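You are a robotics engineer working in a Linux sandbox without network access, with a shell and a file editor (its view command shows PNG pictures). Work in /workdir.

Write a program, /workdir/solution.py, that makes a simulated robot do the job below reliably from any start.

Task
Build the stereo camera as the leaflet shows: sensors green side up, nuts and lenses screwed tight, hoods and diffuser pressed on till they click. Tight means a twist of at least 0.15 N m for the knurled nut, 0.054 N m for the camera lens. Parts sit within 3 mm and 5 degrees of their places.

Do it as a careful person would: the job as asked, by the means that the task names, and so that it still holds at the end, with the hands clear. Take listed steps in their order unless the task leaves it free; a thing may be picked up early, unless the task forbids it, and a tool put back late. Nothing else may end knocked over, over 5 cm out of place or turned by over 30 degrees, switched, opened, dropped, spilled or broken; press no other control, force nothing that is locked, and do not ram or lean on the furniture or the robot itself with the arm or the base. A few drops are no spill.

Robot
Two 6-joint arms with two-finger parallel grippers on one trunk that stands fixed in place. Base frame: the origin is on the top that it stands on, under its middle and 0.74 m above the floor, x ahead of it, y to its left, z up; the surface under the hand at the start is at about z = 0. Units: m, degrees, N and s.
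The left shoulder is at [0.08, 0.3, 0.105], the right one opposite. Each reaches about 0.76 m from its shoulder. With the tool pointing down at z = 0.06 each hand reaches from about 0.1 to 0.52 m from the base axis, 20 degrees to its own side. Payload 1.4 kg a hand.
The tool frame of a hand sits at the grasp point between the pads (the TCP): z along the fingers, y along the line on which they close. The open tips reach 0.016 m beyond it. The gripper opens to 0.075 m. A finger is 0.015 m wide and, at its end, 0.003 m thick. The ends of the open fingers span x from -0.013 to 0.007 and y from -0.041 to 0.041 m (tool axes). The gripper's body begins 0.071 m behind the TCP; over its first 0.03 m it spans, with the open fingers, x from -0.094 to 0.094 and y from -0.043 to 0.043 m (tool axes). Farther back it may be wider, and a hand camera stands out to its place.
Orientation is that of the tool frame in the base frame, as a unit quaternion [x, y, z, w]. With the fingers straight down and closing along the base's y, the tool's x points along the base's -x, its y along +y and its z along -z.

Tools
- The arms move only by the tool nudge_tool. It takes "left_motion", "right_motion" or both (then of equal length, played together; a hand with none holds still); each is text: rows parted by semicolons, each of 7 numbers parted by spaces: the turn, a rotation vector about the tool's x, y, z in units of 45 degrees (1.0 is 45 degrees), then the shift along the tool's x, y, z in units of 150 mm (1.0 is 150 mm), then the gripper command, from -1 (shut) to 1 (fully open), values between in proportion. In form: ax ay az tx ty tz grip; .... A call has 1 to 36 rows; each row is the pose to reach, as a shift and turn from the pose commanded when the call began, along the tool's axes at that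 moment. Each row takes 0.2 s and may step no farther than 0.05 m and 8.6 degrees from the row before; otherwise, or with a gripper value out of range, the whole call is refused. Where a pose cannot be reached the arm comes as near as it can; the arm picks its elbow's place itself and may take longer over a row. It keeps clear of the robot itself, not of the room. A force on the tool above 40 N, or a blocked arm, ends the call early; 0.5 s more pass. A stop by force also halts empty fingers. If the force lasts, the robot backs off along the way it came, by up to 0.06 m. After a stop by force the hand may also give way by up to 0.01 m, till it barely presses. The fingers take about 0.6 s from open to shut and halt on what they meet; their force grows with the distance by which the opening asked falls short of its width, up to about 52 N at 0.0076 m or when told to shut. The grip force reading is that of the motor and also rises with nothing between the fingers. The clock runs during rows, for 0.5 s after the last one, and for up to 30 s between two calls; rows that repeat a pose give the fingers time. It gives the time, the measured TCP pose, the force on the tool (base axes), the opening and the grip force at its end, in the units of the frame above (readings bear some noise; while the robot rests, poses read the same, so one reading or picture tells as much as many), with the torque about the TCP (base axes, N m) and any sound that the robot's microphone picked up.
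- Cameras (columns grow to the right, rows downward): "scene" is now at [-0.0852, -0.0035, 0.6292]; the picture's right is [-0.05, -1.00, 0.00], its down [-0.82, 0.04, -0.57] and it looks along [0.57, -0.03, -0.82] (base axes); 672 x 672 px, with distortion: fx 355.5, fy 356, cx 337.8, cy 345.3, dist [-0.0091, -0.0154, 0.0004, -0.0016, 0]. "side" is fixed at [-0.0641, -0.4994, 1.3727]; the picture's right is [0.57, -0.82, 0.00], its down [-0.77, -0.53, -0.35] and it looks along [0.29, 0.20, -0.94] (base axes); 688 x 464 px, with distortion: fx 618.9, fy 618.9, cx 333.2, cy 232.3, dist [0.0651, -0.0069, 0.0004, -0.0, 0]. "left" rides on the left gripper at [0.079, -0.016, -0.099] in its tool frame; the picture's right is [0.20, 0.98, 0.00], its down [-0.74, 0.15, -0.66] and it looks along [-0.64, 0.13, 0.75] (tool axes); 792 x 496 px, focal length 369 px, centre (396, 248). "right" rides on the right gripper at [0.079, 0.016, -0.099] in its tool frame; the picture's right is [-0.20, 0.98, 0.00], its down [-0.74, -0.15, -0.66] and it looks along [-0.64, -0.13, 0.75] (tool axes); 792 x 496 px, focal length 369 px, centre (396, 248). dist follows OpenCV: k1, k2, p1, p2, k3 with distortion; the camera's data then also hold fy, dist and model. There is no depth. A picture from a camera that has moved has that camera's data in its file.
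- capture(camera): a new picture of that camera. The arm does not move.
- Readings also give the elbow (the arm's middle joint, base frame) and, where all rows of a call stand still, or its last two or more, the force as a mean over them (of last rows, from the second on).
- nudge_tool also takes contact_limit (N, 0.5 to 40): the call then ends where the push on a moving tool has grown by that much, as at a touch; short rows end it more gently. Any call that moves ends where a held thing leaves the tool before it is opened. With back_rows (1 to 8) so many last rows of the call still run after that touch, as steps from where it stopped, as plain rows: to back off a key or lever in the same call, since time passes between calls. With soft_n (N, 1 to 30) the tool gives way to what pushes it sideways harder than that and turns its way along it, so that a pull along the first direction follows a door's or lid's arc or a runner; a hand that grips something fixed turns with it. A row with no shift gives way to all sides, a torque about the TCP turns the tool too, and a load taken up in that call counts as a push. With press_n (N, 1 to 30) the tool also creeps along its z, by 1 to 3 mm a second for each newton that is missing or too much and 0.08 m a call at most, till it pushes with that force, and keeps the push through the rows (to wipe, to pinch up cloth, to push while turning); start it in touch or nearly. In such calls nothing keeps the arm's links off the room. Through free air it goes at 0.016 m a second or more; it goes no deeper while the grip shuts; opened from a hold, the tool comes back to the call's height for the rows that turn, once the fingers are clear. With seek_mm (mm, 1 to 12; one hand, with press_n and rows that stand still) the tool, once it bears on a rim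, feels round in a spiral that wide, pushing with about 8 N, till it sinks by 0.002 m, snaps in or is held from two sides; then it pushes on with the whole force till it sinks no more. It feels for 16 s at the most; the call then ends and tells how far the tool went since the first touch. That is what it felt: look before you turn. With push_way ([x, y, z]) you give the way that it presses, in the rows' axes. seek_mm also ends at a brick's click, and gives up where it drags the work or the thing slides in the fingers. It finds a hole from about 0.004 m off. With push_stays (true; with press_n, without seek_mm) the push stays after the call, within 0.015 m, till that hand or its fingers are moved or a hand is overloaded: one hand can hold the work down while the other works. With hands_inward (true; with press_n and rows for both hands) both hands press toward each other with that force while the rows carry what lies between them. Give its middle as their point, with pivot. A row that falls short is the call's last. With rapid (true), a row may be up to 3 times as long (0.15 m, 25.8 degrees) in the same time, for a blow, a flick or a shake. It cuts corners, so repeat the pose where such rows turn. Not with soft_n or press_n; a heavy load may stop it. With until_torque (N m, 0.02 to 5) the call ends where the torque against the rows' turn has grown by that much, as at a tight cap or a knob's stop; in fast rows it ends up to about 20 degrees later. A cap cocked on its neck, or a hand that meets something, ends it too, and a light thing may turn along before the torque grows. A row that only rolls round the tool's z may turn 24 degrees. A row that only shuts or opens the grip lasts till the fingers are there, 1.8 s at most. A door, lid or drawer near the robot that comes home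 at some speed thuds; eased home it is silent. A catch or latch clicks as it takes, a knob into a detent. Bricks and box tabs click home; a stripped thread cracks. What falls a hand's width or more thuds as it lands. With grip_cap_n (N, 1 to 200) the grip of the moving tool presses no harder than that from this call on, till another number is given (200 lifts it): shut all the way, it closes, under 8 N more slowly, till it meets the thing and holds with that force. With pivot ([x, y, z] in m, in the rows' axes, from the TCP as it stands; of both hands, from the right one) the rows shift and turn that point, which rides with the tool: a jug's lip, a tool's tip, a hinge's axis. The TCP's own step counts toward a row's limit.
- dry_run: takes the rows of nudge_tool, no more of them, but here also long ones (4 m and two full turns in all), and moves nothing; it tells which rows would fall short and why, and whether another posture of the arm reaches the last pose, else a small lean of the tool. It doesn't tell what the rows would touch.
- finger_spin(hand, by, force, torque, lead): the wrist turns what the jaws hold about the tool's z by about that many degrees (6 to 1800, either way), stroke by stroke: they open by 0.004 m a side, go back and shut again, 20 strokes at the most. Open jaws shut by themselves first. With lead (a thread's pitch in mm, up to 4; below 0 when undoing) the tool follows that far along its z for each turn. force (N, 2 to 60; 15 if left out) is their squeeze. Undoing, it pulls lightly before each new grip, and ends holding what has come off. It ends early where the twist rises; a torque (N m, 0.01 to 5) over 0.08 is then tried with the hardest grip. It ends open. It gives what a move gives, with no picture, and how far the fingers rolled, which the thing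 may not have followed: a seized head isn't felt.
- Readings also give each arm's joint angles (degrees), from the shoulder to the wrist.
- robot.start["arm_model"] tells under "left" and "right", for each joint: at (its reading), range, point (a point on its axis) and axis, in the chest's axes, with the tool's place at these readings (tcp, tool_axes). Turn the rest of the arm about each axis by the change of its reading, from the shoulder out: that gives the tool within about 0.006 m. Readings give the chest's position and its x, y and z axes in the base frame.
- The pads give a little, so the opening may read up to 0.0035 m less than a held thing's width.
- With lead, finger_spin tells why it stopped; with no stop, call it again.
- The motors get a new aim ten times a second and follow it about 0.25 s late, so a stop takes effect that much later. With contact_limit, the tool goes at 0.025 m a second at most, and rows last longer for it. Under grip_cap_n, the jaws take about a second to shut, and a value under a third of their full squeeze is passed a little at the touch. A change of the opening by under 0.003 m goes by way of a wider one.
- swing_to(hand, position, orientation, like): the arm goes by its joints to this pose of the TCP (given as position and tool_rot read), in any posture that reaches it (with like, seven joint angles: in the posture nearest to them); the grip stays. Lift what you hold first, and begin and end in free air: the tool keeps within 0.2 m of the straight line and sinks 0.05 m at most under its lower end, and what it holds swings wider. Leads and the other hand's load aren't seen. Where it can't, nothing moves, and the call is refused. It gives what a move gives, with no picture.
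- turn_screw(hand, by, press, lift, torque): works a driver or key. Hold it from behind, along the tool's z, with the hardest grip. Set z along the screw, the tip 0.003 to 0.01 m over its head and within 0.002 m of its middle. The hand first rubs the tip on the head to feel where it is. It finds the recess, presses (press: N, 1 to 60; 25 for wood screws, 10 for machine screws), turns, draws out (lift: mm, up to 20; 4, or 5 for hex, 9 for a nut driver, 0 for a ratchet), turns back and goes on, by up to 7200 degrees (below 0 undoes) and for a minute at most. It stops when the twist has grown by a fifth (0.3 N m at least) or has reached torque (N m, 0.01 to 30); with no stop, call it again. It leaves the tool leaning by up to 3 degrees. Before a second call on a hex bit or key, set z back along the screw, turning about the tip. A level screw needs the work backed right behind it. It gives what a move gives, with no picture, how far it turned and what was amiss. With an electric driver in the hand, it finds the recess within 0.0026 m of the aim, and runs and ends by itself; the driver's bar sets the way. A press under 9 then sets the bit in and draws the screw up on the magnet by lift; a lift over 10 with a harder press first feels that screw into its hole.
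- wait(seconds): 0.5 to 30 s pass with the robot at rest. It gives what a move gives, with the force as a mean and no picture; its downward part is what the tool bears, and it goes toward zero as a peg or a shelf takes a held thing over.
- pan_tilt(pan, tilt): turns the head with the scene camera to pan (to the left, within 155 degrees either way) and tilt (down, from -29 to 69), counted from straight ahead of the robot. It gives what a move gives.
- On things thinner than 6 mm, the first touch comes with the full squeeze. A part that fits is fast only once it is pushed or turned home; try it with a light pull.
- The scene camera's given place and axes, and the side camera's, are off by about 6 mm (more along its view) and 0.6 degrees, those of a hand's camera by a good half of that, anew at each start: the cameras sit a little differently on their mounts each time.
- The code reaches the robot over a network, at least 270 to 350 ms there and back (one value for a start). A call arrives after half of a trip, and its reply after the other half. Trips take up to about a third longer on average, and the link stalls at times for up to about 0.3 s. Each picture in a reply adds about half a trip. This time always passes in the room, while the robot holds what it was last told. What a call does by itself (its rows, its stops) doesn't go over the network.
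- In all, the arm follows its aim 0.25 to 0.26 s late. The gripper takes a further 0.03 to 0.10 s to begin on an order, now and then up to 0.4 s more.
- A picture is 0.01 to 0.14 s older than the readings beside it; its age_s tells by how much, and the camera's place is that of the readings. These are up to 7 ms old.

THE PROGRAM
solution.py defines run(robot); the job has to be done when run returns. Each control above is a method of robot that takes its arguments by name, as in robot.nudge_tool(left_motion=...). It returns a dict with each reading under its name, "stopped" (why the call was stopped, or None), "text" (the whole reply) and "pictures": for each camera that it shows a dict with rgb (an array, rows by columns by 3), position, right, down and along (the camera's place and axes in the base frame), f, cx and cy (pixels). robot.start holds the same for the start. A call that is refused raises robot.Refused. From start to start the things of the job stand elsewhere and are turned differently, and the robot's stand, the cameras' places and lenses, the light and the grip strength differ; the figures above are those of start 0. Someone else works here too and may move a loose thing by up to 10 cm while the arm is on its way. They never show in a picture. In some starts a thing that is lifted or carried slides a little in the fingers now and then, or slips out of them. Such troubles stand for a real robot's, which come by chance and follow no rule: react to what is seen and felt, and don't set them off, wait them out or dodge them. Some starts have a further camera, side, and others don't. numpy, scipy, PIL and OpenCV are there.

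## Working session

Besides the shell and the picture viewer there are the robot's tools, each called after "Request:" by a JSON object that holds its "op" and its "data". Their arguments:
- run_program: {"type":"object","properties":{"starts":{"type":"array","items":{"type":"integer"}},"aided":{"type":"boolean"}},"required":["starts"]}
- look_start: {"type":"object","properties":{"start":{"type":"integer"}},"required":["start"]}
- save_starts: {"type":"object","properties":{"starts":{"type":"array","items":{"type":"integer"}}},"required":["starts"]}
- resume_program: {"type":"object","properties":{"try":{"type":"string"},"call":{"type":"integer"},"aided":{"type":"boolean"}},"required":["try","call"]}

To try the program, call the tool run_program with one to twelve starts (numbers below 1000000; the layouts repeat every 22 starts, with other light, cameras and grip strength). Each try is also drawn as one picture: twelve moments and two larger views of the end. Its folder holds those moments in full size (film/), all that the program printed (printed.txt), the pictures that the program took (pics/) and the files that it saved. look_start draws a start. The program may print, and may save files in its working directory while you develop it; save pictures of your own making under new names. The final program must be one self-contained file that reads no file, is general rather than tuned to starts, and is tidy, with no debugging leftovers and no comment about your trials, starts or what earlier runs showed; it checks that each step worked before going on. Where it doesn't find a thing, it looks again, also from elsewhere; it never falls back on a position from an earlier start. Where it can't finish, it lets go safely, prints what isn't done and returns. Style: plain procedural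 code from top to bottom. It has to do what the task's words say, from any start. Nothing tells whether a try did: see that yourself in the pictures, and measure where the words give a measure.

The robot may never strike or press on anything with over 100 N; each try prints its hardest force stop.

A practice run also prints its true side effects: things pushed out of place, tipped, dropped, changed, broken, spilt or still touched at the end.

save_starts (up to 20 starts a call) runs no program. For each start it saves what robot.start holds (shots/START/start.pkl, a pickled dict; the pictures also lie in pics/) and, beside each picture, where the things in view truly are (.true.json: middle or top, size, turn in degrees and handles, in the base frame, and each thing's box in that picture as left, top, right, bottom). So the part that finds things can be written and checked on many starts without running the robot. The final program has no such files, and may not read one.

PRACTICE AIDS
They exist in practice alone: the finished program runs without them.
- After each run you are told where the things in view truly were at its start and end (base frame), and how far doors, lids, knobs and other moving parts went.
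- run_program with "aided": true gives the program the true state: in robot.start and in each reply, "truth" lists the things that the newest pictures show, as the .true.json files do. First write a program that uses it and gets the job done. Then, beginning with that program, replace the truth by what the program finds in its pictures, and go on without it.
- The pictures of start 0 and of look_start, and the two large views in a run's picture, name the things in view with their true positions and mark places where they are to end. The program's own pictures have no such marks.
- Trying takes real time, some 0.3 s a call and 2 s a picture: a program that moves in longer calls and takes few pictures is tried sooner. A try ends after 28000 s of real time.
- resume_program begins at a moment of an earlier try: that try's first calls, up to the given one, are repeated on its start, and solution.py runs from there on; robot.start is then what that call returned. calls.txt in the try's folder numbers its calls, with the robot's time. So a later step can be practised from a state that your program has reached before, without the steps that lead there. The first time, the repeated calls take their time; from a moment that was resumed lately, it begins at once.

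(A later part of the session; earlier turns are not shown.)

```bash
cd /workdir/src; cat h_survey.py hb_stray.py
```

```text
# ---------------------------------------------------------------- keeping track of the things

def known(world, kind):
    """The things of a kind, the most trusted first."""
    return sorted((thing for thing in world.things if thing.kind.name == kind.name), key=lambda thing: -thing.trust)


def forget(world, things):
    world.things = [thing for thing in world.things if not any(thing is other for other in things)]


def miss(world, kind, T, trusted=True):
    """Notes that a part is no longer at T. If it truly was, it may now lie anywhere round there."""
    world.missed.append(Record(kind=kind, place=T[:3, 3], to_check=trusted))
    if trusted:
        np.maximum(world.heights, heights_of([([rod(0, 0, 0, 45, 110, ANY)], pose(*T[:2, 3]))]), out=world.heights)


def give_up(world, thing):
    forget(world, [thing])
    miss(world, thing.kind, thing.spot.pose, thing.trust > 0.6 and world.surveyed)


def grounded(view, one, thing):
    """The upright pose in which a detection would show as it does: as high as the thing, or else as is usual."""
    rest, middle = thing.spot.pose[2, 3] if thing else one.kind.rest, 0.7 * one.kind.shape[0].z1
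    x, y, _ = on_level(view, project(view, apply(one.pose, (0, 0, middle)))[0], rest + middle)
    return pose(x, y, rest, yaw_of(one.pose))


def facing_like(kind, T, yaw):
    """Of the poses that are alike for this kind, the one nearest to a yaw."""
    lack = wrap(yaw - yaw_of(T))
    return T @ pose(yaw=lack - (wrap(lack, kind.period) if kind.period else 0))


def pair_up(world, view, found, doubt):
    """Pairs detections with known things that lie within doubt of them and agree on a common shift."""
    pairs = [(one, thing, (grounded(view, one, thing) - thing.spot.pose)[:2, 3])
             for one in found for thing in known(world, one.kind)
             if one.thing is None and thing.shot is not view.shot and not astray(thing)]
    pairs = [pair for pair in pairs if length(pair[2]) < doubt + 3 * pair[0].grain]
    if not pairs:
        return
    shifts = np.array([shift for _, _, shift in pairs])
    agreement = np.exp(-(length(shifts[:, None] - shifts) / (8 + doubt / 4)) ** 2)
    agreement = agreement[(agreement.sum(1) - length(shifts) / (4 * doubt)).argmax()]
    for k in np.argsort(-agreement):
        one, thing, _ = pairs[k]
        if agreement[k] > 0.1 and one.thing is None and thing.shot is not view.shot:
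            one.thing, thing.shot = thing, view.shot
            one.pose = facing_like(one.kind, one.pose, yaw_of(thing.spot.pose))
            add_sighting(world, view, thing, one.pose)
    before = view.pose
    calibrate(world)
    place_camera(view, camera_motion(view.shot)[0])
    for one in found:
        one.pose = view.pose @ inverse(before) @ one.pose


def take_note(world, view, one):
    """Lets a detection improve the thing that it shows, or enter as a new thing in place of its rivals."""
    T, trust, thing = grounded(view, one, one.thing), one.score - 0.1 * one.grain, one.thing
    if thing and length((T - thing.spot.pose)[:2, 3]) < 3 + 2 * one.grain:
        if trust > thing.trust and one.kind.radius < 50:
            thing.spot.pose = pose(*thing.spot.pose[:3, 3], yaw_of(T))
        thing.trust = max(thing.trust, trust)
        return
    if trust < 0.48 and any(gone.kind is one.kind and length(gone.place - T[:3, 3]) < 30 for gone in world.missed):
        return
    rivals = [other for other in world.things if other is thing or overlap(one.kind, T, other.kind, other.spot.pose)
              or (other.kind.name == one.kind.name and one.kind.radius > 50)]
    if all(trust > other.trust or other.kind.name == one.kind.name for other in rivals):
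        forget(world, rivals)
        world.things.append(Record(kind=one.kind, spot=Record(pose=T), trust=trust, shot=view.shot))
        add_sighting(world, view, world.things[-1], one.pose)


def find_plate(world, view, kind, doubt):
    """Detections of a plate: followed from where it is known to be, or else looked for afresh."""
    def fitted(poses, share):
        for T in poses:
            pixels, depth = project(view, apply(T, np.linspace((-120, 0, 5), (120, 0, 5), 13)))
            if np.mean(in_picture(view, pixels) & (depth > 50)) > share:
                T, support, _ = fit_shape(view, kind.shape, T, (6, 6, 3, DEG, DEG, 3 * DEG),
                                          search=int(doubt), reaches=(6, 4, 3, 2, 1.5))
                if support > 0.62:
                    return [Record(kind=kind, pose=T, score=support, thing=None, grain=depth.mean() / view.f)]
        return []

    if any(astray(thing) for thing in known(world, kind)):
        return []
    last = [thing.spot.pose for thing in known(world, kind)]
    return fitted(last, 0.35) or fitted([facing_like(kind, one.pose, yaw_of(last[0]) if last else world.work_yaw)
                                         for one in detect(view, [kind]) if one.colours > 0.45], 0.6)


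def shows_table(view, thing):
    """Whether a view shows bare table where the thing should stand."""
    body = thing.kind.shape[0]
    pixels, depth = project(view, apply(thing.spot.pose, rim(body, (body.z0 + body.z1) / 2, -2)))
    return (depth.min() > 50 and in_picture(view, pixels).all()
            and likeness(cv2.remap(view.tones, np.float32(pixels[None]), None, cv2.INTER_LINEAR), "table").mean() > 0.85)


def on_work(world, view, one):
    """Whether a detection is only a part that is built in already."""
    middle = apply(one.pose, [(0, 0, one.kind.height / 2)])
    return any(hidden(work.kind.shape, apply(inverse(work.spot.pose), view.pose[:3, 3]),
                      apply(inverse(work.spot.pose), middle), 2)[0] for work in known(world, world.work_kind))


def observe(world, view, around=None, doubts=(12,)):
    """Brings things, calibration and maps up to date with a view.

    doubts tell how far off the view may be at first. False if it shows too little to go by.
    """
    kinds = list({step.kind.name: step.kind for step, _ in world.to_do}.values())
    if any(arm.load for arm in world.arms.values()):
        kinds = []
    found = [one for one in detect(cover(world, view), [kind for kind in kinds if kind.radius < 50], around)
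             if one.score > 0.55 and not on_work(world, view, one)]
    for doubt in doubts:
        pair_up(world, view, found, doubt)
    if doubts[0] > 12 and view.shot.owner.hand and sum(one.thing is not None for one in found) < 2:
        return False
    for kind in [world.work_kind] + [kind for kind in kinds if kind.radius > 50]:
        found += find_plate(world, view, kind, 12)
    pair_up(world, view, found, 12)
    for one in found:
        take_note(world, view, one)
    for thing in world.things:
        if thing.shot is not view.shot and shows_table(view, thing):
            give_up(world, thing)
    if world.surveyed or view.shot.owner is world.head:
        carve(world, view)
    return True


def head_views(world, pans=(0, 50, -50)):
    views = []
    for pan in pans:
        note(world, world.robot.pan_tilt(pan=pan, tilt=58))
        views.append(look(world, world.head))
    return views


def look_round(world, pans=(0, 50, -50)):
    for view in head_views(world, pans):
        observe(world, view)


def look_at_room(world):
    """Maps the table, the wall and the leaflet anew with the head's camera; returns its views."""
    views, world.leaflet = head_views(world), None
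    for view in views:
        carve(world, cover(world, view))
    map_room(world, views)
    return views


def look_behind_arms(world):
    """Leans the arms forward and looks at what they hid; returns the photos."""
    photos = []
    for arm in world.arms.values():
        with suppress(NoWay):
            park(world, arm, (-25, -10, 5, -40), lean=25)
        view, = head_views(world, [55 * SIDE[arm.hand]])
        observe(world, view)
        photos.append(view.photo)
        park(world, arm)
    return photos


def look_from_aside(world, arm, targets, taken):
    """Takes a hand to a posture, unlike those taken, from which its camera sees many targets; returns which."""
    random, points, choices = np.random.default_rng(len(taken)), hand_points(arm, 75), []
    space, view = obstacles(world), Record(**vars(arm.blank))
    for _ in range(600):
        bearing, radius, z, roll, pitch = random.uniform((-2.3, 130, 95, -1.7, 0), (2.3, 560, 170, 1.7, 0.6))
        x, y, _ = arm_base(arm.hand) + radius * about(2, bearing)[:, 0]
        T = leaned(arm.hand, tool_down(x, y, z, bearing + roll), pitch * random.integers(2))
        q = joints_for(arm.hand, T)
        if slack(q) > 8 * DEG:
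            place_camera(view, T @ arm.mount)
            pixels, depth = project(view, targets)
            worth = in_picture(view, pixels) * (depth > 60) * np.minimum(1, 280 / np.maximum(depth, 1)) ** 2
            novelty = min([1.2] + [length((q - other) * (1, 1, 1, 1, 1, 0.6)) for other in taken])
            choices.append((np.sqrt(worth.sum()) * novelty, T, worth > 0.4))
    for _, T, in_view in sorted(choices, key=lambda choice: -choice[0]):
        q = joints_at(arm, T)
        if slack(q) > 0 and intrusion(space, arm, q, points) <= (0 if world.surveyed else -12):
            taken.append(q)
            travel(world, space, arm, q, 75)
            return in_view
    raise NoWay("there is no place to look from")


def calibrate_arm(world, arm):
    """Looks at the things from several sides, to learn where the hand and its camera truly are; returns the photos."""
    set_opening(world, arm, 75)
    view, taken, photos, mounted = look(world, arm), [], [], False
    arm.blank = Record(f=view.f, centre=view.centre, covered=view.covered)
    for _ in range(10):
        targets = np.vstack([apply(thing.spot.pose, [(x, 0, 10)]) for thing in world.things
                             for x in ((-100, 0, 100) if thing.kind.radius > 50 else (0,))])
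        with suppress(NoWay):
            look_from_aside(world, arm, targets, taken)
            view = look(world, arm)
            mounted = mounted or calibrate_mount(arm, view)
            if observe(world, refresh(view), doubts=((70, 30, 12), (35, 12), (20, 12))[min(len(photos), 2)]):
                photos.append(view.photo)
        if len(photos) == 5:
            break
    park(world, arm)
    return photos


def look_into_shadows(world, arm):
    """Looks at the places next to parts, on an arm's side, that no picture has shown to be free."""
    taken = []
    for _ in range(3):
        places = map_points(obstacles(world).unknown > 45, 4)
        gaps = length(places[:, None] - [thing.spot.pose[:2, 3] for thing in world.things]).min(1)
        places = places[(gaps < 50) & (SIDE[arm.hand] * places[:, 1] > 0)]
        if len(places) > 4:
            with suppress(NoWay):
                look_from_aside(world, arm, np.c_[places, np.full(len(places), 10)], taken)
                observe(world, look(world, arm))
    park(world, arm)


def survey(world):
    """Finds the things and what stands round them, and calibrates head and arms."""
    look_at_room(world)
    for arm in world.arms.values():
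        above = [within_reach(arm, raised(arm.command, z)) for z in np.arange(10, 320 - arm.command[2, 3], 30)]
        follow(world, arm, [T for T in above if T is not None])
    for arm in world.arms.values():
        park(world, arm)
    for view in look_at_room(world):
        observe(world, refresh(view), doubts=(35, 12))
    photos = look_behind_arms(world) + [photo for arm in world.arms.values() for photo in calibrate_arm(world, arm)]
    world.heights = new_map(TALL)
    for photo in photos:
        carve(world, cover(world, develop(photo)))
    for view in look_at_room(world):
        observe(world, refresh(view))
    world.surveyed = True
    for arm in world.arms.values():
        look_into_shadows(world, arm)


# ---------------------------------------------------------------- parts that have fallen or are missing

def part_sigma(kind, place, angle):
    return place, place, place, angle, angle, 2 * angle if kind.period else 1e-3


def the_work(world):
    """The work's shape and pose, as a list of what may hide a part."""
    return [(work.kind.shape, work.spot.pose) for work in known(world, world.work_kind)[:1]]


def resting_on(view, kind, T, height):
    """T moved along the line of sight, till the part's lowest point is at a height."""
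    sight = apply(T, (0, 0, kind.height / 2)) - view.pose[:3, 3]
    return pose(*sight * (height - heights_spanned(kind, T)[0]) / min(sight[2], -0.4 * length(sight))) @ T


def levelled(kind, T):
    """T, made upright if it nearly is; a round part that is tilted is turned about itself till its y axis is level."""
    if T[2, 2] > np.cos(5 * DEG):
        return pose(*T[:3, 3], yaw_of(T))
    return T if kind.period else T @ pose(yaw=np.arctan2(T[2, 1], T[2, 0]))


def refit(world, view, thing, search):
    """A known thing's pose as a view shows it, and the share of its edges that was found."""
    kind, T = thing.kind, thing.spot.pose
    if astray(thing):
        fits = [fit_shape(view, kind.shape, T, part_sigma(kind, 3, 6 * DEG), the_work(world), search=search)]
    else:
        fits = [fit_shape(view, kind.shape, resting_on(view, kind, T, rest), table_sigma(kind, 5, 1), search=search)
                for rest in sorted({kind.rest, 0}, reverse=True)]
    T, support, _ = fits[-1] if fits[-1][1] > fits[0][1] + 0.1 else fits[0]
    return levelled(kind, T), support


def attitudes(kind):
    """Ways in which a fallen part may lie, as turns about its middle."""
    tilts = (0, 15) if kind.radius > 50 else (0, 20, 40) if kind.height < 10 else (0, 25, 50, 72, 90, 110, 140, 180)
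    yaws = np.arange(0, kind.period or 0.01, 4 * DEG if kind.radius > 50 else (15 if kind.height < 10 else 30) * DEG)
    return [pose(yaw=bearing) @ twist((0, 0, 0, 0, tilt * DEG, 0)) @ pose(0, 0, -kind.shape[0].z1 / 2, yaw - bearing)
            for tilt in tilts for yaw in yaws
            for bearing in np.linspace(0, 2 * np.pi, max(1, round(18 * np.sin(tilt * DEG))), endpoint=False)]


def edges_shown(world, view, kind, T):
    """The share of a part's outline that a view shows. Edges count once where they crowd, and little may be hidden."""
    _, pixels, normals = visible_edges(view, kind.shape, T, the_work(world))
    whole = len(np.unique(visible_edges(view, kind.shape, T)[1] // 5, axis=0))
    distinct = np.unique(pixels // 5, axis=0, return_index=True)[1]
    if len(distinct) < 15:
        return 0.0
    offsets, clear = nearest_edges(view, pixels[distinct], normals[distinct], 2)
    return np.sum((np.abs(offsets) < 1.1) & (clear > 0.25)) / max(len(distinct), 0.85 * whole)


def holds_up(world, view, thing):
    """Whether a view shows a thing about where it is known to be; if not, it is given up."""
    T = refit(world, view, thing, 14)[0]
    if edges_shown(world, view, thing.kind, T) > 0.55:
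        thing.spot, thing.shot = Record(pose=T), view.shot
    else:
        give_up(world, thing)
    return thing.shot is view.shot


def without_known(world, view, kind):
    """A copy of a view in which the known things are covered; of a plate, only what has the kind's colour."""
    view = cover(world, Record(**vars(view)))
    mask = np.uint8(view.covered)
    for thing in world.things:
        if project(view, thing.spot.pose[:3, 3])[1] > 50:
            T, support = refit(world, view, thing, 8)
            for e in thing.kind.shape if support > 0.6 or thing.trust > 0.7 else []:
                if thing.kind.radius < 50 or kind.colour in (e.top, e.side):
                    fill_solid(view, mask, apply(T if support > 0.6 else thing.spot.pose, corners_of(e, 1)))
    view.covered = mask > 0
    return view


def fit_stray(world, view, masked, kind, seed):
    """How well a part explains a blob, and in which pose, on the table or on another thing, it does so best."""
    under = heights_of([(thing.kind.shape, thing.spot.pose) for thing in world.things if thing.trust > 0.5])
    under = widened(np.maximum(under, 16 * (from_above(view, likeness(view.tones, "wood")) > 0.5)), 20)
    pixel = project(view, np.r_[seed, kind.rest + 0.7 * kind.shape[0].z1])[0]
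    middles = {z: on_level(view, pixel, z + min(kind.width, kind.height) / 2) for z in (0, 8, 16, 28, 42, 56)}
    levels = [z for z, middle in middles.items() if map_at(under, middle) >= z - 4]
    middle = middles[levels[(len(levels) - 1) // 2]]
    matches = match_colours(masked, kind, [pose(*middle) @ turned for turned in attitudes(kind)],
                            8 + 0.3 * kind.radius, clutter=0.9)
    best = 0.0, None
    for (colours, guess), z in itertools.product(matches[:12], levels):
        if colours > 0.35:
            T = fit_shape(view, kind.shape, resting_on(view, kind, guess, z), part_sigma(kind, 2, 10 * DEG),
                          the_work(world), reaches=(6, 4, 3, 2, 1.5))[0]
            T = resting_on(view, kind, T, 0) if z == 0 else T
            score = np.sqrt(match_colours(masked, kind, [T], 1, clutter=0.9)[0][0]) * edges_shown(world, view, kind, T)
            score += 0.03 * (z == 0) + 0.05 * (T[2, 2] > 0.99)
            best = (score, levelled(kind, T)) if score > best[0] else best
    return best


def find_stray(world, view, kind, place):
    """Looks in a view for an unknown part of a kind that lies in any way, first round a place; returns it or None."""
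    masked = without_known(world, view, kind)
    seeds = [seed for seed in seeds_of(masked, kind) if length(np.r_[seed, 0] - view.pose[:3, 3]) < 450]
    fits = [fit_stray(world, view, masked, kind, seed) for seed in sorted(seeds, key=lambda s: length(s - place[:2]))[:5]]
    score, T = max(fits, key=lambda fit: fit[0], default=(0, None))
    if score < 0.55:
        return None
    forget(world, [other for other in world.things if other.trust < 0.7 and other.kind.radius < 50
                   and length((other.spot.pose - T)[:2, 3]) < kind.height + 10])
    world.things.append(Record(kind=kind, spot=Record(pose=T), trust=min(score, 1.0), shot=view.shot))
    return world.things[-1]


def look_at(world, arm, place, taken):
    """Takes a hand to where its camera sees a place from close by, from another side than those taken."""
    space, points, choices = obstacles(world), hand_points(arm, 75), []
    for yaw, pitch, distance in itertools.product(np.arange(0, 360, 20) * DEG, (-15, 0, 20), (190, 240, 300)):
        T = tool_down(0, 0, 0, yaw, pitch * DEG)
        T = pose(*place - apply(T @ arm.mount, (0, -0.25 * distance, distance))) @ T
        if slack(joints_for(arm.hand, T)) > 6 * DEG:
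            novelty = min([2] + [abs(wrap(yaw - other)) for other in taken])
            choices.append((distance / 100 + abs(pitch) / 50 + apart(tool_pose(arm), T)[1] / 4 - novelty, yaw, T))
    for _, yaw, T in sorted(choices, key=lambda choice: choice[0]):
        q = joints_at(arm, T)
        if slack(q) > 0 and intrusion(space, arm, q, points) <= 0:
            taken.append(yaw)
            travel(world, space, arm, q, 75)
            return look(world, arm)
    raise NoWay("there is no place to look from")


def make_way(world, arm):
    """Parks the other arm."""
    for other in world.arms.values():
        if other is not arm:
            park(world, other)


def look_near(world, gone):
    """Looks from several sides round the place where a part was last; True once two views show it."""
    gone.to_check, place, taken, found = False, np.r_[gone.place[:2], 15], [], None
    near, far = sorted(world.arms.values(), key=lambda arm: length(arm.reading[:3, 3] - place))
    for arm in [near] * 4 + [far] * 3:
        with suppress(NoWay):
            make_way(world, arm)
            view = look_at(world, arm, found.spot.pose[:3, 3] if found else place, taken)
            if found and holds_up(world, view, found):
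                break
            found = find_stray(world, view, gone.kind, place)
            observe(world, view, around=(place, 0))
    return found is not None


def search(world, kind):
    """Looks for a kind of thing till one is known: where it was, with the head, then with the hands all over."""
    places = [gone for gone in world.missed[::-1] if gone.kind is kind]
    if kind.name != world.work_kind.name and any(look_near(world, gone) for gone in places if gone.to_check):
        return
    for arm in world.arms.values():
        park(world, arm)
    look_round(world, (0, 50, 100, -50, -100))
    if not known(world, kind):
        look_behind_arms(world)
    unsure = map_points(without_slivers(obstacles(world).unknown, 10), 5)
    targets = np.vstack([np.c_[unsure, np.full(len(unsure), 10)], *[thing.spot.pose[:3, 3] for thing in world.things]])
    for arm in list(world.arms.values()) * 2:
        taken = []
        for _ in range(4):
            if known(world, kind):
                return
            with suppress(NoWay):
                targets = targets[~look_from_aside(world, arm, targets, taken)]
                view = look(world, arm)
                if kind.name != world.work_kind.name:
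                    find_stray(world, view, kind, places[0].place if places else view.pose[:3, 3])
                observe(world, view)
        park(world, arm)
    if not known(world, kind):
        raise Setback(f"no {kind.name} was found")
```

```bash
cd /workdir/dev; cat wrap.py off.py lg.sh sm.sh stub.py build.py t_body.py; cat ../solution.py
```

```text
"""logging wrapper round core (development only)"""
import os
os.environ['OMP_NUM_THREADS']=os.environ['OPENBLAS_NUM_THREADS']='1'
from dv import *
import re,resource,core,gzip,traceback,glob,json
cv2.setNumThreads(1)
G=Record(setbacks=0,most=8,R=None,w=None,depth=0,stop=None)
def P(*a): print(f'[{G.R.n} {G.R.t:.0f}s]'+' '*G.depth,*a)
def f1(x): return '('+' '.join(f'{v:.1f}' for v in np.ravel(x))+')'
def hook(name,before=None,after=None):
    f=getattr(core,name)
    def g(*a,**k):
        if before: before(*a,**k)
        r=f(*a,**k)
        if after: after(r,*a,**k)
        return r
    setattr(core,name,g)
def ck(w,tag):
    r=w.robot; w.robot=None
    with gzip.open(f'w{G.R.n}.pkl.gz','wb',1) as f: pickle.dump(w,f)
    w.robot=r
def restore(path,robot):
    w=pickle.load(gzip.open(path,'rb')); w.robot=robot; by={s.kind.name:s for s in core.STEPS}; w.to_do=[(by[s.kind.name],p) for s,p in w.to_do]
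    vars(w).setdefault("missed",[]); vars(w).setdefault("clicked",False)
    for a in w.arms.values(): vars(a).setdefault('aim_is_exact',False)
    for a in [w.head,*w.arms.values()]: vars(a).setdefault('tone',None)
    for t in w.things:
        if t.kind.name!='back plate': t.kind=core.KINDS[t.kind.name]
    return w
def things(w):
    out=[]
    for t in w.things:
        d=[(length((T-t.spot.pose)[:2,3]),k.name) for k,T in G.true]; e,nm=min(d) if d else (0,'')
        out.append(f"{t.kind.name.split()[-1][:4]}{t.trust*100:.0f}"+(f':{e:.0f}' if nm==t.kind.name and e<40 else f'@{t.spot.pose[0,3]:.0f},{t.spot.pose[1,3]:.0f}'))
    return ' '.join(out)
def tr(w,name):
    if not G.R.truth: return ''
    return ' '.join(f"T{f1(np.array(t['centre'])*1000)}y{t['yaw']:.0f}t{t['tilt']}" for t in tlist(G.R.truth) if NAMES.get(t['name'])==name)
def install():
    def b_build(w,step,place):
        G.w=w; G.collect=False; w.true=G.true
        ck(w,'')
        if G.stop and G.stop(w): raise SystemExit
        P('=====',step.kind.name,place,f'cpu{time.process_time():.0f}',time.strftime('%H:%M'))
    hook('build_in',b_build)
    hook('look_round',None,lambda r,w,*a: P('round',things(w)))
    hook('survey',None,lambda r,w: P('surveyed',len(w.things),'of',len(G.true),things(w)))
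    hook('map_room',None,lambda r,w,v: P('room wall',f'{np.arctan2(-w.solids[1][0,1],-w.solids[1][0,0])/DEG:.0f} {w.solids[1][0,3]:.0f}','leaflet',f1(w.leaflet[:2,3]),f'{yaw_of(w.leaflet)/DEG:.0f}'))
    hook('calibrate_arm',None,lambda r,w,a: P('calibrated',a.hand,f1(a.error[:10]/DEG),f1(a.error[10:13]),'mount',f1((a.mount-a.given_mount)[:3,3]),'misfit',f1(np.percentile(core.calibrate(w),[50,90,100]))))
    hook('observe',None,lambda r,w,v,**k: v.shot.owner.hand and P(' observe',v.shot.owner.hand,r,sum(t.shot is v.shot for t in w.things),'of',len(w.things)))
    hook('plan_pick',None,lambda p,w,s,pl: P(' plan',p.arm.hand,f'pitch {pitch_of(p.poses[0]):.0f} q6 {core.joints_at(p.arm,p.poses[0])[5]/DEG:.0f} w{p.load.width} cost {p.cost:.1f}',p.direct,f1(p.poses[0][:3,3]),f'trust {p.thing.trust:.2f}'))
    hook('take_up',None,lambda r,w,a,l,*p: P(' picked',f'open {a.opening:.1f} su {a.load.support:.2f}',f1(v6(inverse(l.pose)@a.load.pose))))
    def b_load(a,v): G.lp=a.load.pose
    def a_load(r,a,v):
        d=v6(inverse(G.lp)@a.load.pose)
        if abs(d).max()>.9 or G.fit[1]<.7: P('  load',f1(d),f'su {G.fit[1]:.2f}')
    hook('find_load',b_load,a_load)
    def a_fit(r,v,shape,T,sigma,others=(),**k):
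        G.fit=r; G.sus=G.sus+[r[1]]; caller=sys._getframe(2).f_code.co_name
        if v.shot.owner.hand and r[1]>.4:
            pickle.dump(dict(n=G.lastcap,caller=caller,shape=shape,T0=T,T=r[0],su=r[1],others=list(others),pose=v.pose,tool=v.tool,opening=v.opening,built=17-len(G.w.to_do) if G.w else 0),G.fits); G.fits.flush()
    hook('fit_shape',None,a_fit); G.sus=[]
    def b_work(w,v,o=()): G.sus=[]; k=core.known(w,w.work_kind); G.g=k[0].spot.pose if k else None
    def a_work(r,w,v,o=()):
        G.work=r; G.view=v
        if not G.quiet or max(G.sus)<.65: P('  work',f1(v6(inverse(G.g)@r)),f'su {max(G.sus):.2f}')
        G.sus=[]
    hook('find_work',b_work,a_work)
    G.quiet=False
    def state(a,seat): return f1(v6(inverse(seat)@core.tool_pose(a)@a.load.pose))+' F'+f1(a.force)
    def a_line(r,w,a,s,p): G.seat=r[0]; G.lift=s.lift; P('  lined',state(a,r[0]),f'sag {r[1]:.1f}')
    hook('line_up',None,a_line)
    hook('lower',None,lambda r,w,a,seat,h,st: h<G.lift and P(f'  lower {h:.1f}',state(a,G.seat),'aim',f1((inverse(G.seat)@seat)[:2,3])))
    hook('set_down',lambda *a: P(' set down'))
    hook('search',lambda w,k: P(' search',k.name))
    def b_seen(*a): G.quiet=True
    def a_seen(r,w,a,s,p,h): G.quiet=False; P(f'  seen z {r[1]:.2f} su {max(G.sus):.2f}')
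    hook('seen_in_seat',b_seen,a_seen)
    hook('plan_strokes',lambda w,*a: ck(w,''),lambda p,*a: P(' strokes',p.arm.hand,f'pitch {pitch_of(inverse(p.load.pose)):.0f} span {p.span/DEG:.0f}'))
    hook('stroke',None,lambda r,w,a,*x: P('   stroke',f'{r[0]/DEG:.0f}',r[1],'M',a.torque,f'open {a.opening:.1f}'))
    def b_held(*a): G.quiet=True
    def a_held(r,w,v,s,p,T):
        G.quiet=False; off=(inverse(G.work@pose(p,0,s.home+s.stop))@T)[:3,3]; ray=G.work[:3,:3].T@(T-G.view.pose)[:3,3]; ray/=length(ray)
        P('  held',r,f1(off),f'along {off@ray:.1f} across {length(np.cross(off,ray)):.1f}')
    hook('in_seat',b_held,a_held)
    hook('take_aim',None,lambda r,w,a,T: sys._getframe(2).f_code.co_name=='slide_home' and P('  felt',state(a,G.seat)))
    def show(T): return f1(T[:3,3])+f' tilt {np.arccos(np.clip(T[2,2],-1,1))/DEG:.0f}'
    hook('find_stray',None,lambda r,w,v,k,p: P('  stray',k.name,r and show(r.spot.pose)+f' {r.trust:.2f}',tr(w,k.name)))
    def a_shown(r,*a): G.shown=r
    hook('edges_shown',None,a_shown)
    hook('holds_up',None,lambda r,w,v,t: P('  holds',r,f'{G.shown:.2f}',show(t.spot.pose)))
    hook('give_up',lambda w,t: t.trust>.6 and P('  gone',t.kind.name,show(t.spot.pose),f'{t.trust:.2f}'))
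    def b_mark(w,*a): G.setbacks=0
    hook('mark_built',b_mark)
    if G.drops is not None:
        screw=core.screw_in
        core.screw_in=lambda w,s,p: s.kind.name=='nut' or screw(w,s,p)
    hook('recover',lambda w,n: ck(w,''))
    init=core.Setback.__init__
    def new(s,*a):
        G.setbacks+=1
        if G.setbacks>G.most: P('too many setbacks'); raise SystemExit
        init(s,*a); G.quiet=False; P('SETBACK',*a,[f.name for f in traceback.extract_stack()[:-1] if f.name!='g'][-5:])
    core.Setback.__init__=new
def pitch_of(T): return np.arccos(min(1,-T[2,2]))/DEG*(1 if T[2,0]<=1e-6 else -1)
def moved(r):
    if G.w is None or not G.w.to_do: return
    for t in tlist(r['truth']):
        c=np.array(t['centre'])*1000; seen=G.places.setdefault(t['name'],[]); d=[length(c-p) for p in seen]
        if d and min(d)<5: continue
        if NAMES.get(t['name'])==G.w.to_do[0][0].kind.name and min(length(c-a.reading[:3,3]) for a in G.w.arms.values())<45: continue
        if len(seen)>=(1 if t['name'] not in NAMES else sum(len(s.places) for s in STEPS if s.kind.name==NAMES[t['name']]) or 1): P('  MOVED',t['name'],f1(c),'tilt',t.get('tilt'),'from',f1(seen[int(np.argmin(d))]))
        seen.append(c)
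def force_drop(kw):
    w=G.w
    if not G.drops or w is None or not any(a.load for a in w.arms.values()) or 17-len(w.to_do) not in G.drops: return False
    a=[a for a in w.arms.values() if a.load][0]; key=a.hand+'_motion'; stack=[f.name for f in traceback.extract_stack()]; mode,u=G.drops[17-len(w.to_do)]
    if key not in kw or 'line_up' not in stack and 'find_way_in' not in stack: return False
    rows=kw[key].split(';')
    if mode<2 and ('travel' not in stack or 'rise' in stack or 'park' in stack or len(rows)<3): return False
    if mode==2 and 'find_way_in' not in stack: return False
    if mode==0: rows=rows[:max(3,int(len(rows)*(.3+.7*u)))]
    grip=(a.load.width+5)/37.5-1; rows=rows+[rows[-1]]*(mode>0); rows[-1]=' '.join(rows[-1].split()[:6]+[f'{grip:.3f}'])
    if mode==0: rows[-2]=' '.join(rows[-2].split()[:6]+[f'{grip:.3f}'])
    kw[key]=';'.join(rows[-36:]); a.grip=grip; del G.drops[17-len(w.to_do)]; P('DROP mode',mode); return True
class Log(Rec):
    def __getattr__(s,k):
        f=getattr(s.r,k)
        def g(**kw):
            dropped=k=='nudge_tool' and force_drop(kw)
            r=f(**kw); s.n+=1; s.last=r
            if dropped: r=dict(r,stopped='(test) the held thing left the tool')
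            if k=='dry_run':
                if 'fall short' in r['text']: P('   dry',re.sub(r'(, \d+)+','..',r['text'])[:150])
                return r
            s.t=r.get('time',s.t)
            if r.get('truth'):
                s.truth=r['truth']; moved(r)
                if G.collect:
                    for t in tlist(s.truth):
                        if t['name'] in NAMES and not any(length((tpose(t)[1]-T)[:2,3])<5 for k_,T in G.true): G.true.append(tpose(t))
            extra={a:b for a,b in r.items() if a not in s.start and a not in('taken','stops so far') and 'allow a turn' not in a and a not in('truth','pictures') and 'mean force' not in a and not a.startswith('stop')}
            if (r.get('stopped') or extra) and 'seek_mm' not in kw or 'gave up' in str(r.get('stopped')): P('   !!',k,str(r.get('stopped'))[:110],str(extra)[:200])
            if k=='nudge_tool' and 'until_torque' not in kw and kw.get('left_motion',kw.get('right_motion')).count(';')==2 and sys._getframe(3).f_code.co_name in('stroke',):
                h='left' if 'left_motion' in kw else 'right'; P('   twist',r[h+'_wrist_torque'],r[h+'_opening'])
            if 'left_opening' in r: G.op=[r['left_opening'],r['right_opening']]
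            if k=='capture': G.lastcap=s.n; G.caps.write(json.dumps([s.n,kw['camera'],*G.op])+'\n'); G.caps.flush()
            return r
        return g
def main(robot,resume=None,stop=None,body=None,drops=None):
    G.drops=drops; G.places={}
    tofile(); R=G.R=Log(robot); G.true=[]; G.collect=not resume; G.op=[robot.start['left_opening'],robot.start['right_opening']]; G.stop=stop; G.caps=open('caps.txt','w'); G.fits=open('fits.pkl','wb'); install()
    try:
        if resume:
            R.n=int(resume.split('/w')[-1].split('.')[0]); w=restore(resume,R); core.note(w,robot.start)
            if body: return body(w)
            core.new_world=lambda r: w; w.surveyed=True
        core.run(R)
    except SystemExit: pass
    except BaseException: traceback.print_exc(file=sys.stdout)
    P('end',f'cpu{time.process_time():.0f}')
"""offline helpers"""
from dv import *
import json,glob
from sheet import sheet
class Fake:
    def __init__(s,start): s.start=start
    def capture(s,camera): return {'pictures':s.start['pictures']}
def start_world(n):
    d=pickle.load(open(f'/workdir/shots/{n}/start.pkl','rb')); w=new_world(Fake(d)); return w
def truths(n):
    out={}
    for f in glob.glob(f'/workdir/shots/{n}/pics/*.true.json'):
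        for t in json.load(open(f))['things']: out[(t['name'],tuple(t['centre']))]=t
    return list(out.values())
class FileBot:
    def __init__(s,png): s.png=png
    def capture(s,camera):
        d=json.load(open(s.png[:-4]+'.json')); d['rgb']=cv2.imread(s.png)[:,:,::-1].copy(); return {'pictures':{camera:d}}
def file_view(w,png,opening=None):
    name=png[:-4].split('_')[-1]; w.robot=FileBot(png); o=w.head if name=='scene' else w.arms[name]
    if opening is not None: o.opening=opening
    return look(w,o)
class Ideal(Fake):
    def __init__(s,start):
        s.start=start; s.r={k:v for k,v in start.items() if k!='pictures'}; s.r['stopped']=None; s.rows=0
    def pan_tilt(s,**k): return s.r
    def nudge_tool(s,**k):
        h='left' if 'left_motion' in k else 'right'; rows=np.array([list(map(float,r.split())) for r in k[h+'_motion'].split(';')]); s.rows+=len(rows)
        T=frame(Rotation.from_quat(s.r[h+'_tool_rot']).as_matrix(),1000*np.array(s.r[h+'_position']))@twist(np.r_[rows[-1,3:6]*150,rows[-1,:3]*45*DEG])
        s.r[h+'_tool_rot']=Rotation.from_matrix(T[:3,:3]).as_quat(); s.r[h+'_position']=T[:3,3]/1000; s.r[h+'_opening']=(rows[-1,6]+1)*.0375; return s.r
def draw_map(w,space=None,extra=()):
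    space=space or obstacles(w); im=np.zeros((*w.heights.shape,3),np.uint8); h=w.heights*w.table
    im[w.table>0]=(70,110,140); im[h>0]=(120,120,0); im[h>20]=(170,170,0); im[h>45]=(230,140,0); im[space.tight>0]=(255,255,255); im[space.tight>=60]=(255,120,120); im[space.tight>=130]=(255,0,0)
    P=np.c_[map_points(np.ones_like(w.table),1),np.full(h.size,20),np.ones(h.size)]
    for f in w.solids: m=((P@f.T).max(1)<0).reshape(h.shape); im[m]//=np.uint8([1,3,1]); im[m,2]=200
    for k,T in getattr(w,'true',[]):
        if not any(t.kind.name==k.name and length((t.spot.pose-T)[:2,3])<8 for t in w.things): cv2.circle(im,tuple(to_cells(T[:2,3]).astype(int)),12,(0,255,0),2)
    im=np.ascontiguousarray(im.transpose(1,0,2)[::-1,::-1]); return im[30:680,130:820]
def surveyed(s):
    d=sorted(glob.glob(f'/workdir/runs/*_start{s}/out.txt')); d=[os.path.dirname(x) for x in d if 'surveyed' in open(x).read()][-1]
    n=min(int(f.split('/w')[-1].split('.')[0]) for f in glob.glob(d+'/w*.gz')); return wrap.restore(f'{d}/w{n}.pkl.gz',None)
import wrap
def run_view(run,n,ckpt=None):
    """the view taken at call n of a run, with the last checkpoint's world"""
    d=f'/workdir/runs/{run}'; cks=sorted(int(f.split('/w')[-1].split('.')[0]) for f in glob.glob(d+'/w*.gz'))
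    w=wrap.restore(f'{d}/w{ckpt or max([c for c in cks if c<=n] or cks[:1])}.pkl.gz',None)
    caps=[json.loads(l) for l in open(d+'/caps.txt')]; fs=sorted(glob.glob(d+'/pics/*.png'),key=lambda f:int(os.path.basename(f).split('_')[0]))[-len(caps):]
    i=max(j for j,c in enumerate(caps) if c[0]<=n); c=caps[i]; assert c[1] in fs[i],(c,fs[i])
    return w,file_view(w,fs[i],None if c[1]=='scene' else 1000*(c[2 if c[1]=='left' else 3] or .036))
import os
def fits_of(run):
    out=[]; f=open(f'/workdir/runs/{run}/fits.pkl','rb')
    while True:
        try: out.append(pickle.load(f))
        except Exception: return out
def pic_file(run,n,cache={}):
    if run not in cache:
        d=f'/workdir/runs/{run}'; caps=[json.loads(l) for l in open(d+'/caps.txt')]
        fs=sorted(glob.glob(d+'/pics/*.png'),key=lambda f:int(os.path.basename(f).split('_')[0]))[-len(caps):]
        cache[run]={c[0]:f for c,f in zip(caps,fs)}
    return cache[run][n]
def fit_view(run,f):
    png=pic_file(run,f['n']); d=json.load(open(png[:-4]+'.json')); rgb=cv2.imread(png)[:,:,::-1].copy()
    v=Record(rgb=rgb,f=d['f'],centre=np.array([d['cx'],d['cy']])-.5,smooth=cv2.GaussianBlur(np.sqrt(rgb.astype(np.float32)+8)*16,(0,0),.7),tool=f['tool'],opening=f['opening'])
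    place_camera(v,f['pose']); v.covered=gripper_mask(v,v.tool,v.opening); return v
#!/bin/bash
# lg.sh RUN FROM TO : compact log
awk -v a=$2 -v b=$3 '{n=substr($1,2)+0} /^\[/ && n>=a && n<=b' /workdir/runs/$1/out.txt | grep -vE "${4:-NOPE}|  work |stroke|twist|=====|observe" | sed -E "s/ [0-9]+s\]/]/; s/ +/ /g; s/\['.*'(\w+)', '(\w+)'\]/<\1 \2>/; s/ F\([^)]*\)//; s/([0-9])\.0\b/\1/g" | cut -c1-${5:-150}
#!/bin/bash
# summary of runs: setbacks and ends
for d in /workdir/runs/$1_start*; do echo "== $(basename $d) parts $(grep ===== $d/out.txt | awk '{print $4,$5,$6}' | sed 's/cpu.*//' | uniq | wc -l) pecks $(grep -c 'lower [0-9-]*\.[0-9]* ' $d/out.txt) $(tail -2 $d/out.txt | tr '\n' ' ' | cut -c1-110)"; awk '/=====/{s=$4" "$5} /SETBACK|Error/{print "   ",s,substr($0,1,'${2:-150}')}' $d/out.txt | head -${3:-9}; done
import sys
sys.path.insert(0,'/workdir/dev')
import wrap
def run(robot):
    wrap.main(robot)
import glob,sys
src=''.join(open(f).read() for f in sorted(glob.glob('/workdir/src/*.py')))
open('/workdir/dev/core.py','w').write(src)
if len(sys.argv)>1: open('/workdir/solution.py','w').write(src)
from off import *
import re
out=pickle.load(open('../runs/021_start13/probe.pkl','rb')); w=start_world(13); a=w.arms['left']; pts=hand_points(a,75)
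rows=[]; why={}
for qs,t in out:
    m=re.search(r'\(row (\d+): ([^;]*); short by ([\d.]+) m and ([\d.]+)',t)
    k=m.group(2) if m else 'none'; why[k]=why.get(k,0)+1
    if not m or 'body' not in k: continue
    i=int(m.group(1))-1; q=qs[i].copy(); 
    T=chain('left',q)[0]; r=length(T[:2,3]-arm_base('left')[:2])
    if i>6: q[0]+=min(4.2*DEG,float(m.group(3))*1000/r)
    T=chain('left',q)[0]; H=apply(T,pts); L=arm_balls('left',q)
    B=np.vstack([np.c_[H,np.zeros(len(H))],L[4:]])
    d=length(B[:,None,:3]-MAST[:,:3])-B[:,3:]-MAST[:,3]; j,m_=np.unravel_index(d.argmin(),d.shape)
    own=(length(H[:,None]-L[:6,:3])-L[:6,3]).min()
    rows.append((i,d.min(),own,m_,j-len(H),*B[j,:3],*(pts[j] if j<len(H) else (0,0,0)),r,q[0]/DEG))
print(why); R=np.array(rows); np.set_printoptions(precision=0)
print(np.percentile(R[R[:,0]>6][:,1],[0,10,25,50,75,90,100])); print(R[R[:,0]<=6])
S=R[R[:,0]>6]; print(S[np.argsort(-S[:,1])][::6])
import sys,os,random
sys.path.insert(0,'/workdir/dev')
import wrap
def run(robot):
    r=random.Random(int(os.getcwd().split('start')[-1]))
    parts=r.sample([0,1,2,3,6,9,16],2)+r.sample([4,5,7,8,10,11,12,13,14,15],4)
    wrap.main(robot,drops={k:(r.choice([0,0,0,1,1,2]),r.random()) for k in parts})
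```

```bash
cd /workdir; dev/lg.sh 037_start107 100 2000 'lower|lined|load|held' 170 | tail -45; dev/lg.sh 037_start111 100 2000 'lower|lined|load|held' 170 | tail -12; cat dev/t_plan.py; cat dev/dv.py | head -40
```

```text
[106] MOVED sensor board (350 -92 12) tilt 0 from (350 -95 48)
[106] seen z 0.88 su 0.99
[106] plan right pitch 18 q6 -71 w36 cost 2.7 True (80.7 -168.6 17.8) trust 0.66
[107] dry right hand would fall short: row 17.. (row 17: the arm would meet the robot's body; short by 0.011 m and 0 degrees; no clear posture reaches the las
[107] SETBACK no free way was found <go_over travel>
[107] plan right pitch 24 q6 -79 w36 cost 5.6 True (79.8 -168.9 17.9) trust 0.66
[108] dry right hand would fall short: row 20.. (row 20: the arm would meet the robot's body; short by 0.013 m and 0 degrees; no clear posture reaches the las
[108] SETBACK no free way was found <go_over travel>
[108] plan left pitch 12 q6 18 w40 cost 7.9 False (82.9 -165.6 17.7) trust 0.66
[111] dry left hand would fall short: row 31.. (row 31: the arm would meet the other arm; short by 0.021 m and 2 degrees; no clear posture reaches the last po
[111] SETBACK no free way was found <go_over travel>
[111] plan left pitch 18 q6 -73 w36 cost 8.9 False (86.5 -166.6 17.8) trust 0.66
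[112] dry left hand would fall short: row 33.. (row 33: the arm would meet the robot's body; short by 0.021 m and 0 degrees; no clear posture reaches the last
[112] SETBACK no free way was found <go_over travel>
[112] plan left pitch 18 q6 110 w36 cost 9.4 False (80.7 -168.6 17.8) trust 0.66
[113] dry left hand would fall short: row 30.. (row 30: the arm would meet the other arm; short by 0.018 m and 1 degrees; no clear posture reaches the last po
[114] dry left hand would fall short: row 29.. (row 29: the arm would meet the other arm; short by 0.015 m and 0 degrees; no clear posture reaches the last po
[115] dry left hand would fall short: row 29.. (row 29: the arm would meet the other arm; short by 0.016 m and 0 degrees; no clear posture reaches the last po
[116] dry left hand would fall short: row 28.. (row 28: the arm would meet the other arm; short by 0.016 m and 1 degrees; no clear posture reaches the last po
[117] dry left hand would fall short: row 30.. (row 30: the arm would meet the other arm; short by 0.032 m and 2 degrees; no clear posture reaches the last po
[118] dry left hand would fall short: row 30.. (row 30: the arm would meet the other arm; short by 0.032 m and 2 degrees; no clear posture reaches the last po
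[119] dry left hand would fall short: row 31.. (row 31: the arm would meet the other arm; short by 0.012 m and 5 degrees; no clear posture reaches the last po
[120] dry left hand would fall short: row 30.. (row 30: the arm would meet the other arm; short by 0.007 m and 3 degrees; no clear posture reaches the last po
[121] dry left hand would fall short: row 30.. (row 30: the arm would meet the other arm; short by 0.023 m and 6 degrees; no clear posture reaches the last po
[122] dry left hand would fall short: row 22.. (row 22: the arm would meet the other arm; short by 0.006 m and 1 degrees; no clear posture reaches the last po
[123] dry left hand would fall short: row 24.. (row 24: the arm would meet the robot's body; short by 0.018 m and 15 degrees; no clear posture reaches the las
[124] dry left hand would fall short: row 29.. (row 29: the arm would meet the robot's body; short by 0.02 m and 10 degrees; no clear posture reaches the last
[124] SETBACK no free way was found <go_over travel>
[124] plan right pitch -24 q6 11 w40 cost 9.7 False (82.3 -163.7 15.9) trust 0.66
[125] dry right hand would fall short: row 30.. (row 30: the arm would meet the robot's body; short by 0.006 m and 0 degrees; no clear posture reaches the las
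[125] SETBACK no free way was found <go_over travel>
[125] plan right pitch 18 q6 -71 w36 cost 10.1 True (80.7 -168.6 17.8) trust 0.66
[126] dry right hand would fall short: row 23.. (row 23: the arm would meet the robot's body; short by 0.01 m and 0 degrees; no clear posture reaches the last
[126] SETBACK no free way was found <go_over travel>
[126] plan left pitch 18 q6 18 w40 cost 10.8 False (82.6 -164.7 17.8) trust 0.66
[127] dry left hand would fall short: row 33.. (row 33: the arm would meet the robot's body; short by 0.012 m and 0 degrees; no clear posture reaches the last
[127] SETBACK no free way was found <go_over travel>
[127] plan left pitch 24 q6 -74 w36 cost 11.8 False (87.5 -166.3 17.9) trust 0.66
[128] dry left hand would fall short: row 33.. (row 33: the arm would meet the robot's body; short by 0.019 m and 0 degrees; no clear posture reaches the last
[128] too many setbacks
[128] end cpu47
[139] SETBACK the sensor board or its place is out of reach <approach plan_pick>
[145] round nut86:1 nut90:0 diff87@284,-71 lens79:2 proj85:2 hood90:1 hood91@306,-170 hold90:2 lens70:2 hold85:3 filt77:2 spac82:2 boar75:1 filt75:3 hood33@587,-231 plat8
[145] SETBACK the sensor board or its place is out of reach <approach plan_pick>
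[151] round nut86:1 nut90:0 diff87@284,-71 lens79:2 proj85:2 hood90:1 hood91@306,-170 hold90:2 lens70:2 hold85:3 filt77:2 spac82:2 boar75:1 filt75:3 hood33@587,-231 plat8
[151] SETBACK the sensor board or its place is out of reach <approach plan_pick>
[157] round nut86:1 nut90:0 diff87@284,-71 lens79:2 proj85:2 hood90:1 hood91@306,-170 hold90:2 lens70:2 hold85:3 filt77:2 spac82:2 boar75:1 filt75:3 hood33@587,-231 plat8
[157] SETBACK the sensor board or its place is out of reach <approach plan_pick>
[163] round nut86:1 nut90:0 diff87@284,-71 lens79:2 proj85:2 hood90:1 hood91@306,-170 hold90:2 lens70:2 hold85:3 filt77:2 spac82:2 boar75:1 filt75:3 hood33@587,-231 plat8
[163] SETBACK the sensor board or its place is out of reach <approach plan_pick>
[169] round nut86:1 nut90:0 diff87@284,-71 lens79:2 proj85:2 hood90:1 hood91@306,-170 hold90:2 lens70:2 hold85:3 filt77:2 spac82:2 boar75:1 filt75:3 hood33@587,-231 plat8
[169] too many setbacks
[169] end cpu111
from off import *
import os,traceback
Ideal.swing_to=lambda s,**k: s.r
Ideal.dry_run=lambda s,**k: {'text':''}
def world_of(n):
    w=surveyed(n); r={}
    for h,a in w.arms.items():
        r[h+'_tool_rot']=Rotation.from_matrix(a.reading[:3,:3]).as_quat(); r[h+'_position']=a.reading[:3,3]/1000; r[h+'_opening']=.075; r[h+'_joint angles']=[0]; r[h+'_ft_force']=r[h+'_wrist_torque']=[0,0,0]
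    w.robot=Ideal(r); note(w,w.robot.r); return w
for n in map(int,sys.argv[1:]):
    w=world_of(n); t=time.time(); o=f'{n}: '; low=[]
    while w.to_do:
        step,place=w.to_do[0]; o+=step.kind.name.split()[-1][:4]+' '
        for attempt in range(4):
          try:
            w.aim=None
            for i in range(3):
                if not known(w,step.kind): raise Setback('unknown')
                p=plan_pick(w,step,place); a=p.arm
                o+=f'{a.hand[0]}{wrap.pitch_of(p.poses[0]):.0f}'
                down=go_over(w,a,p.poses,p.load.width+ROOM,-p.poses[0][:3,2]); follow(w,a,down+p.poses[::-1],opening=p.load.width); a.load=p.load; forget(w,[p.thing])
                np.minimum(w.heights,step.kind.rest,out=w.heights,where=widened(heights_of([(step.kind.shape,p.thing.spot.pose)]),6)>0)
                follow(w,a,[raised(p.poses[0],10)]); rise(w,obstacles(w),a,UP if p.poses[0][2,2]<-.9 else -p.poses[0][:3,2])
                sp=obstacles(w)
                if p.direct:
                    c,tu=best_seat(w,sp,a,step,place,a.load); seat=seat_of(w,step,place)@tu; first=tool_over(a,seat,step.lift+9)
                    follow(w,a,go_over(w,a,[tool_over(a,seat,0),first])+[tool_over(a,seat,0)]); let_go(w,a); break
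                g=plan_drop(w,sp,a,a.load,pose())
                if g is None: raise Setback('no room')
                follow(w,a,go_over(w,a,[g[0],raised(g[0],10)])+[g[0]]); T=tool_pose(a)@a.load.pose; w.things.append(Record(kind=step.kind,spot=Record(pose=pose(*T[:2,3],0,yaw_of(T))),trust=2,shot=None)); let_go(w,a,-g[0][:3,2]); o+='>'
            if step.fix=='screw': s=plan_strokes(w,obstacles(w,idle=True),step,place); o+=f'[{s.arm.hand[0]}{wrap.pitch_of(inverse(s.load.pose)):.0f}/{s.span/DEG:.0f}]'
            break
          except Setback as e:
            o+=f'!!{e}@{traceback.extract_tb(e.__traceback__)[1].name} '.upper()
            if w.aim: w.failed.append(w.aim)
            if not isinstance(e,NoWay) or any(a.load for a in w.arms.values()):
                for a in w.arms.values(): a.load=None
                break
        o+=' '; mark_built(w,step,place)
    print(o,f'{time.time()-t:.0f}s rows {w.robot.rows}',flush=True)
"""development helpers"""
import sys,pickle,copy,time,numpy as np,cv2
import core
from core import *
np.set_printoptions(precision=2,suppress=True,linewidth=190)
NAMES={'camera back plate':'back plate','sensor board':'sensor board','light filter':'light filter','lens holder':'lens holder','brass spacer':'spacer','blue projector':'projector','orange front plate':'front plate','knurled nut':'nut','camera lens':'lens','lens hood':'hood','white diffuser':'diffuser'}
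class Rec:
    def __init__(s,robot): s.r=robot; s.start=robot.start; s.Refused=robot.Refused; s.last=robot.start; s.truth=robot.start.get('truth'); s.n=0; s.log=[]; s.t=robot.start.get('time',0)
    def __getattr__(s,k):
        f=getattr(s.r,k)
        def g(**kw):
            r=f(**kw); s.n+=1; s.last=r; s.t=r.get('time',s.t)
            if r.get('truth'): s.truth=r['truth']
            s.log.append((k,kw,dict(r)))
            extra={a:b for a,b in r.items() if a not in s.start and a not in('taken','stops so far') and 'allow a turn' not in a and a not in('truth','pictures') and 'mean force' not in a}
            if r.get('stopped') or extra: print('   !!',s.n,k,r.get('stopped'),{a:b for a,b in extra.items() if not a.startswith('stop')})
            return r
        return g
def tofile(): sys.stdout=open('out.txt','w',buffering=1)
def tlist(t): return t['things'] if isinstance(t,dict) else t
def tpose(t):
    k=KINDS[NAMES[t['name']]]; return k,pose(t['centre'][0]*1000,t['centre'][1]*1000,k.rest,t['yaw']*DEG)
def merge_truth(w,tr):
    for t in tlist(tr):
        if t['name'] not in NAMES: continue
        k,T=tpose(t)
        if not any(h.kind.name==k.name and length((h.spot.pose-T)[:2,3])<20 for h in w.things): w.things.append(Record(kind=k,spot=Record(pose=T),true=T))
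def v6(T): v=untwist(T); return np.r_[v[:3],v[3:]/DEG]
def overlay(view,items,name,z=2,crop=None):
    im=cv2.resize(view.rgb,None,fx=z,fy=z,interpolation=cv2.INTER_CUBIC)
    for i,(shape,T) in enumerate(items):
        for x,y in visible_edges(view,shape,T,items[:i]+items[i+1:])[1]: cv2.circle(im,(int((x+.5)*z),int((y+.5)*z)),1,[(255,0,255),(0,255,0),(255,255,0)][i%3],-1)
    if crop: im=im[crop[1]*z:crop[3]*z,crop[0]*z:crop[2]*z]
    cv2.imwrite(name+'.png',im[:,:,::-1])
def save(w,name):
    r=w.robot; w.robot=None; pickle.dump(w,open(name,'wb')); w.robot=r
def load(name,robot):
    w=pickle.load(open(name,'rb')); w.robot=robot; return w
def goj(w,a,T,**kw):
    q=joints_for(a.hand,reading_for(a,T)); assert slack(q)>0,(q/DEG)
```

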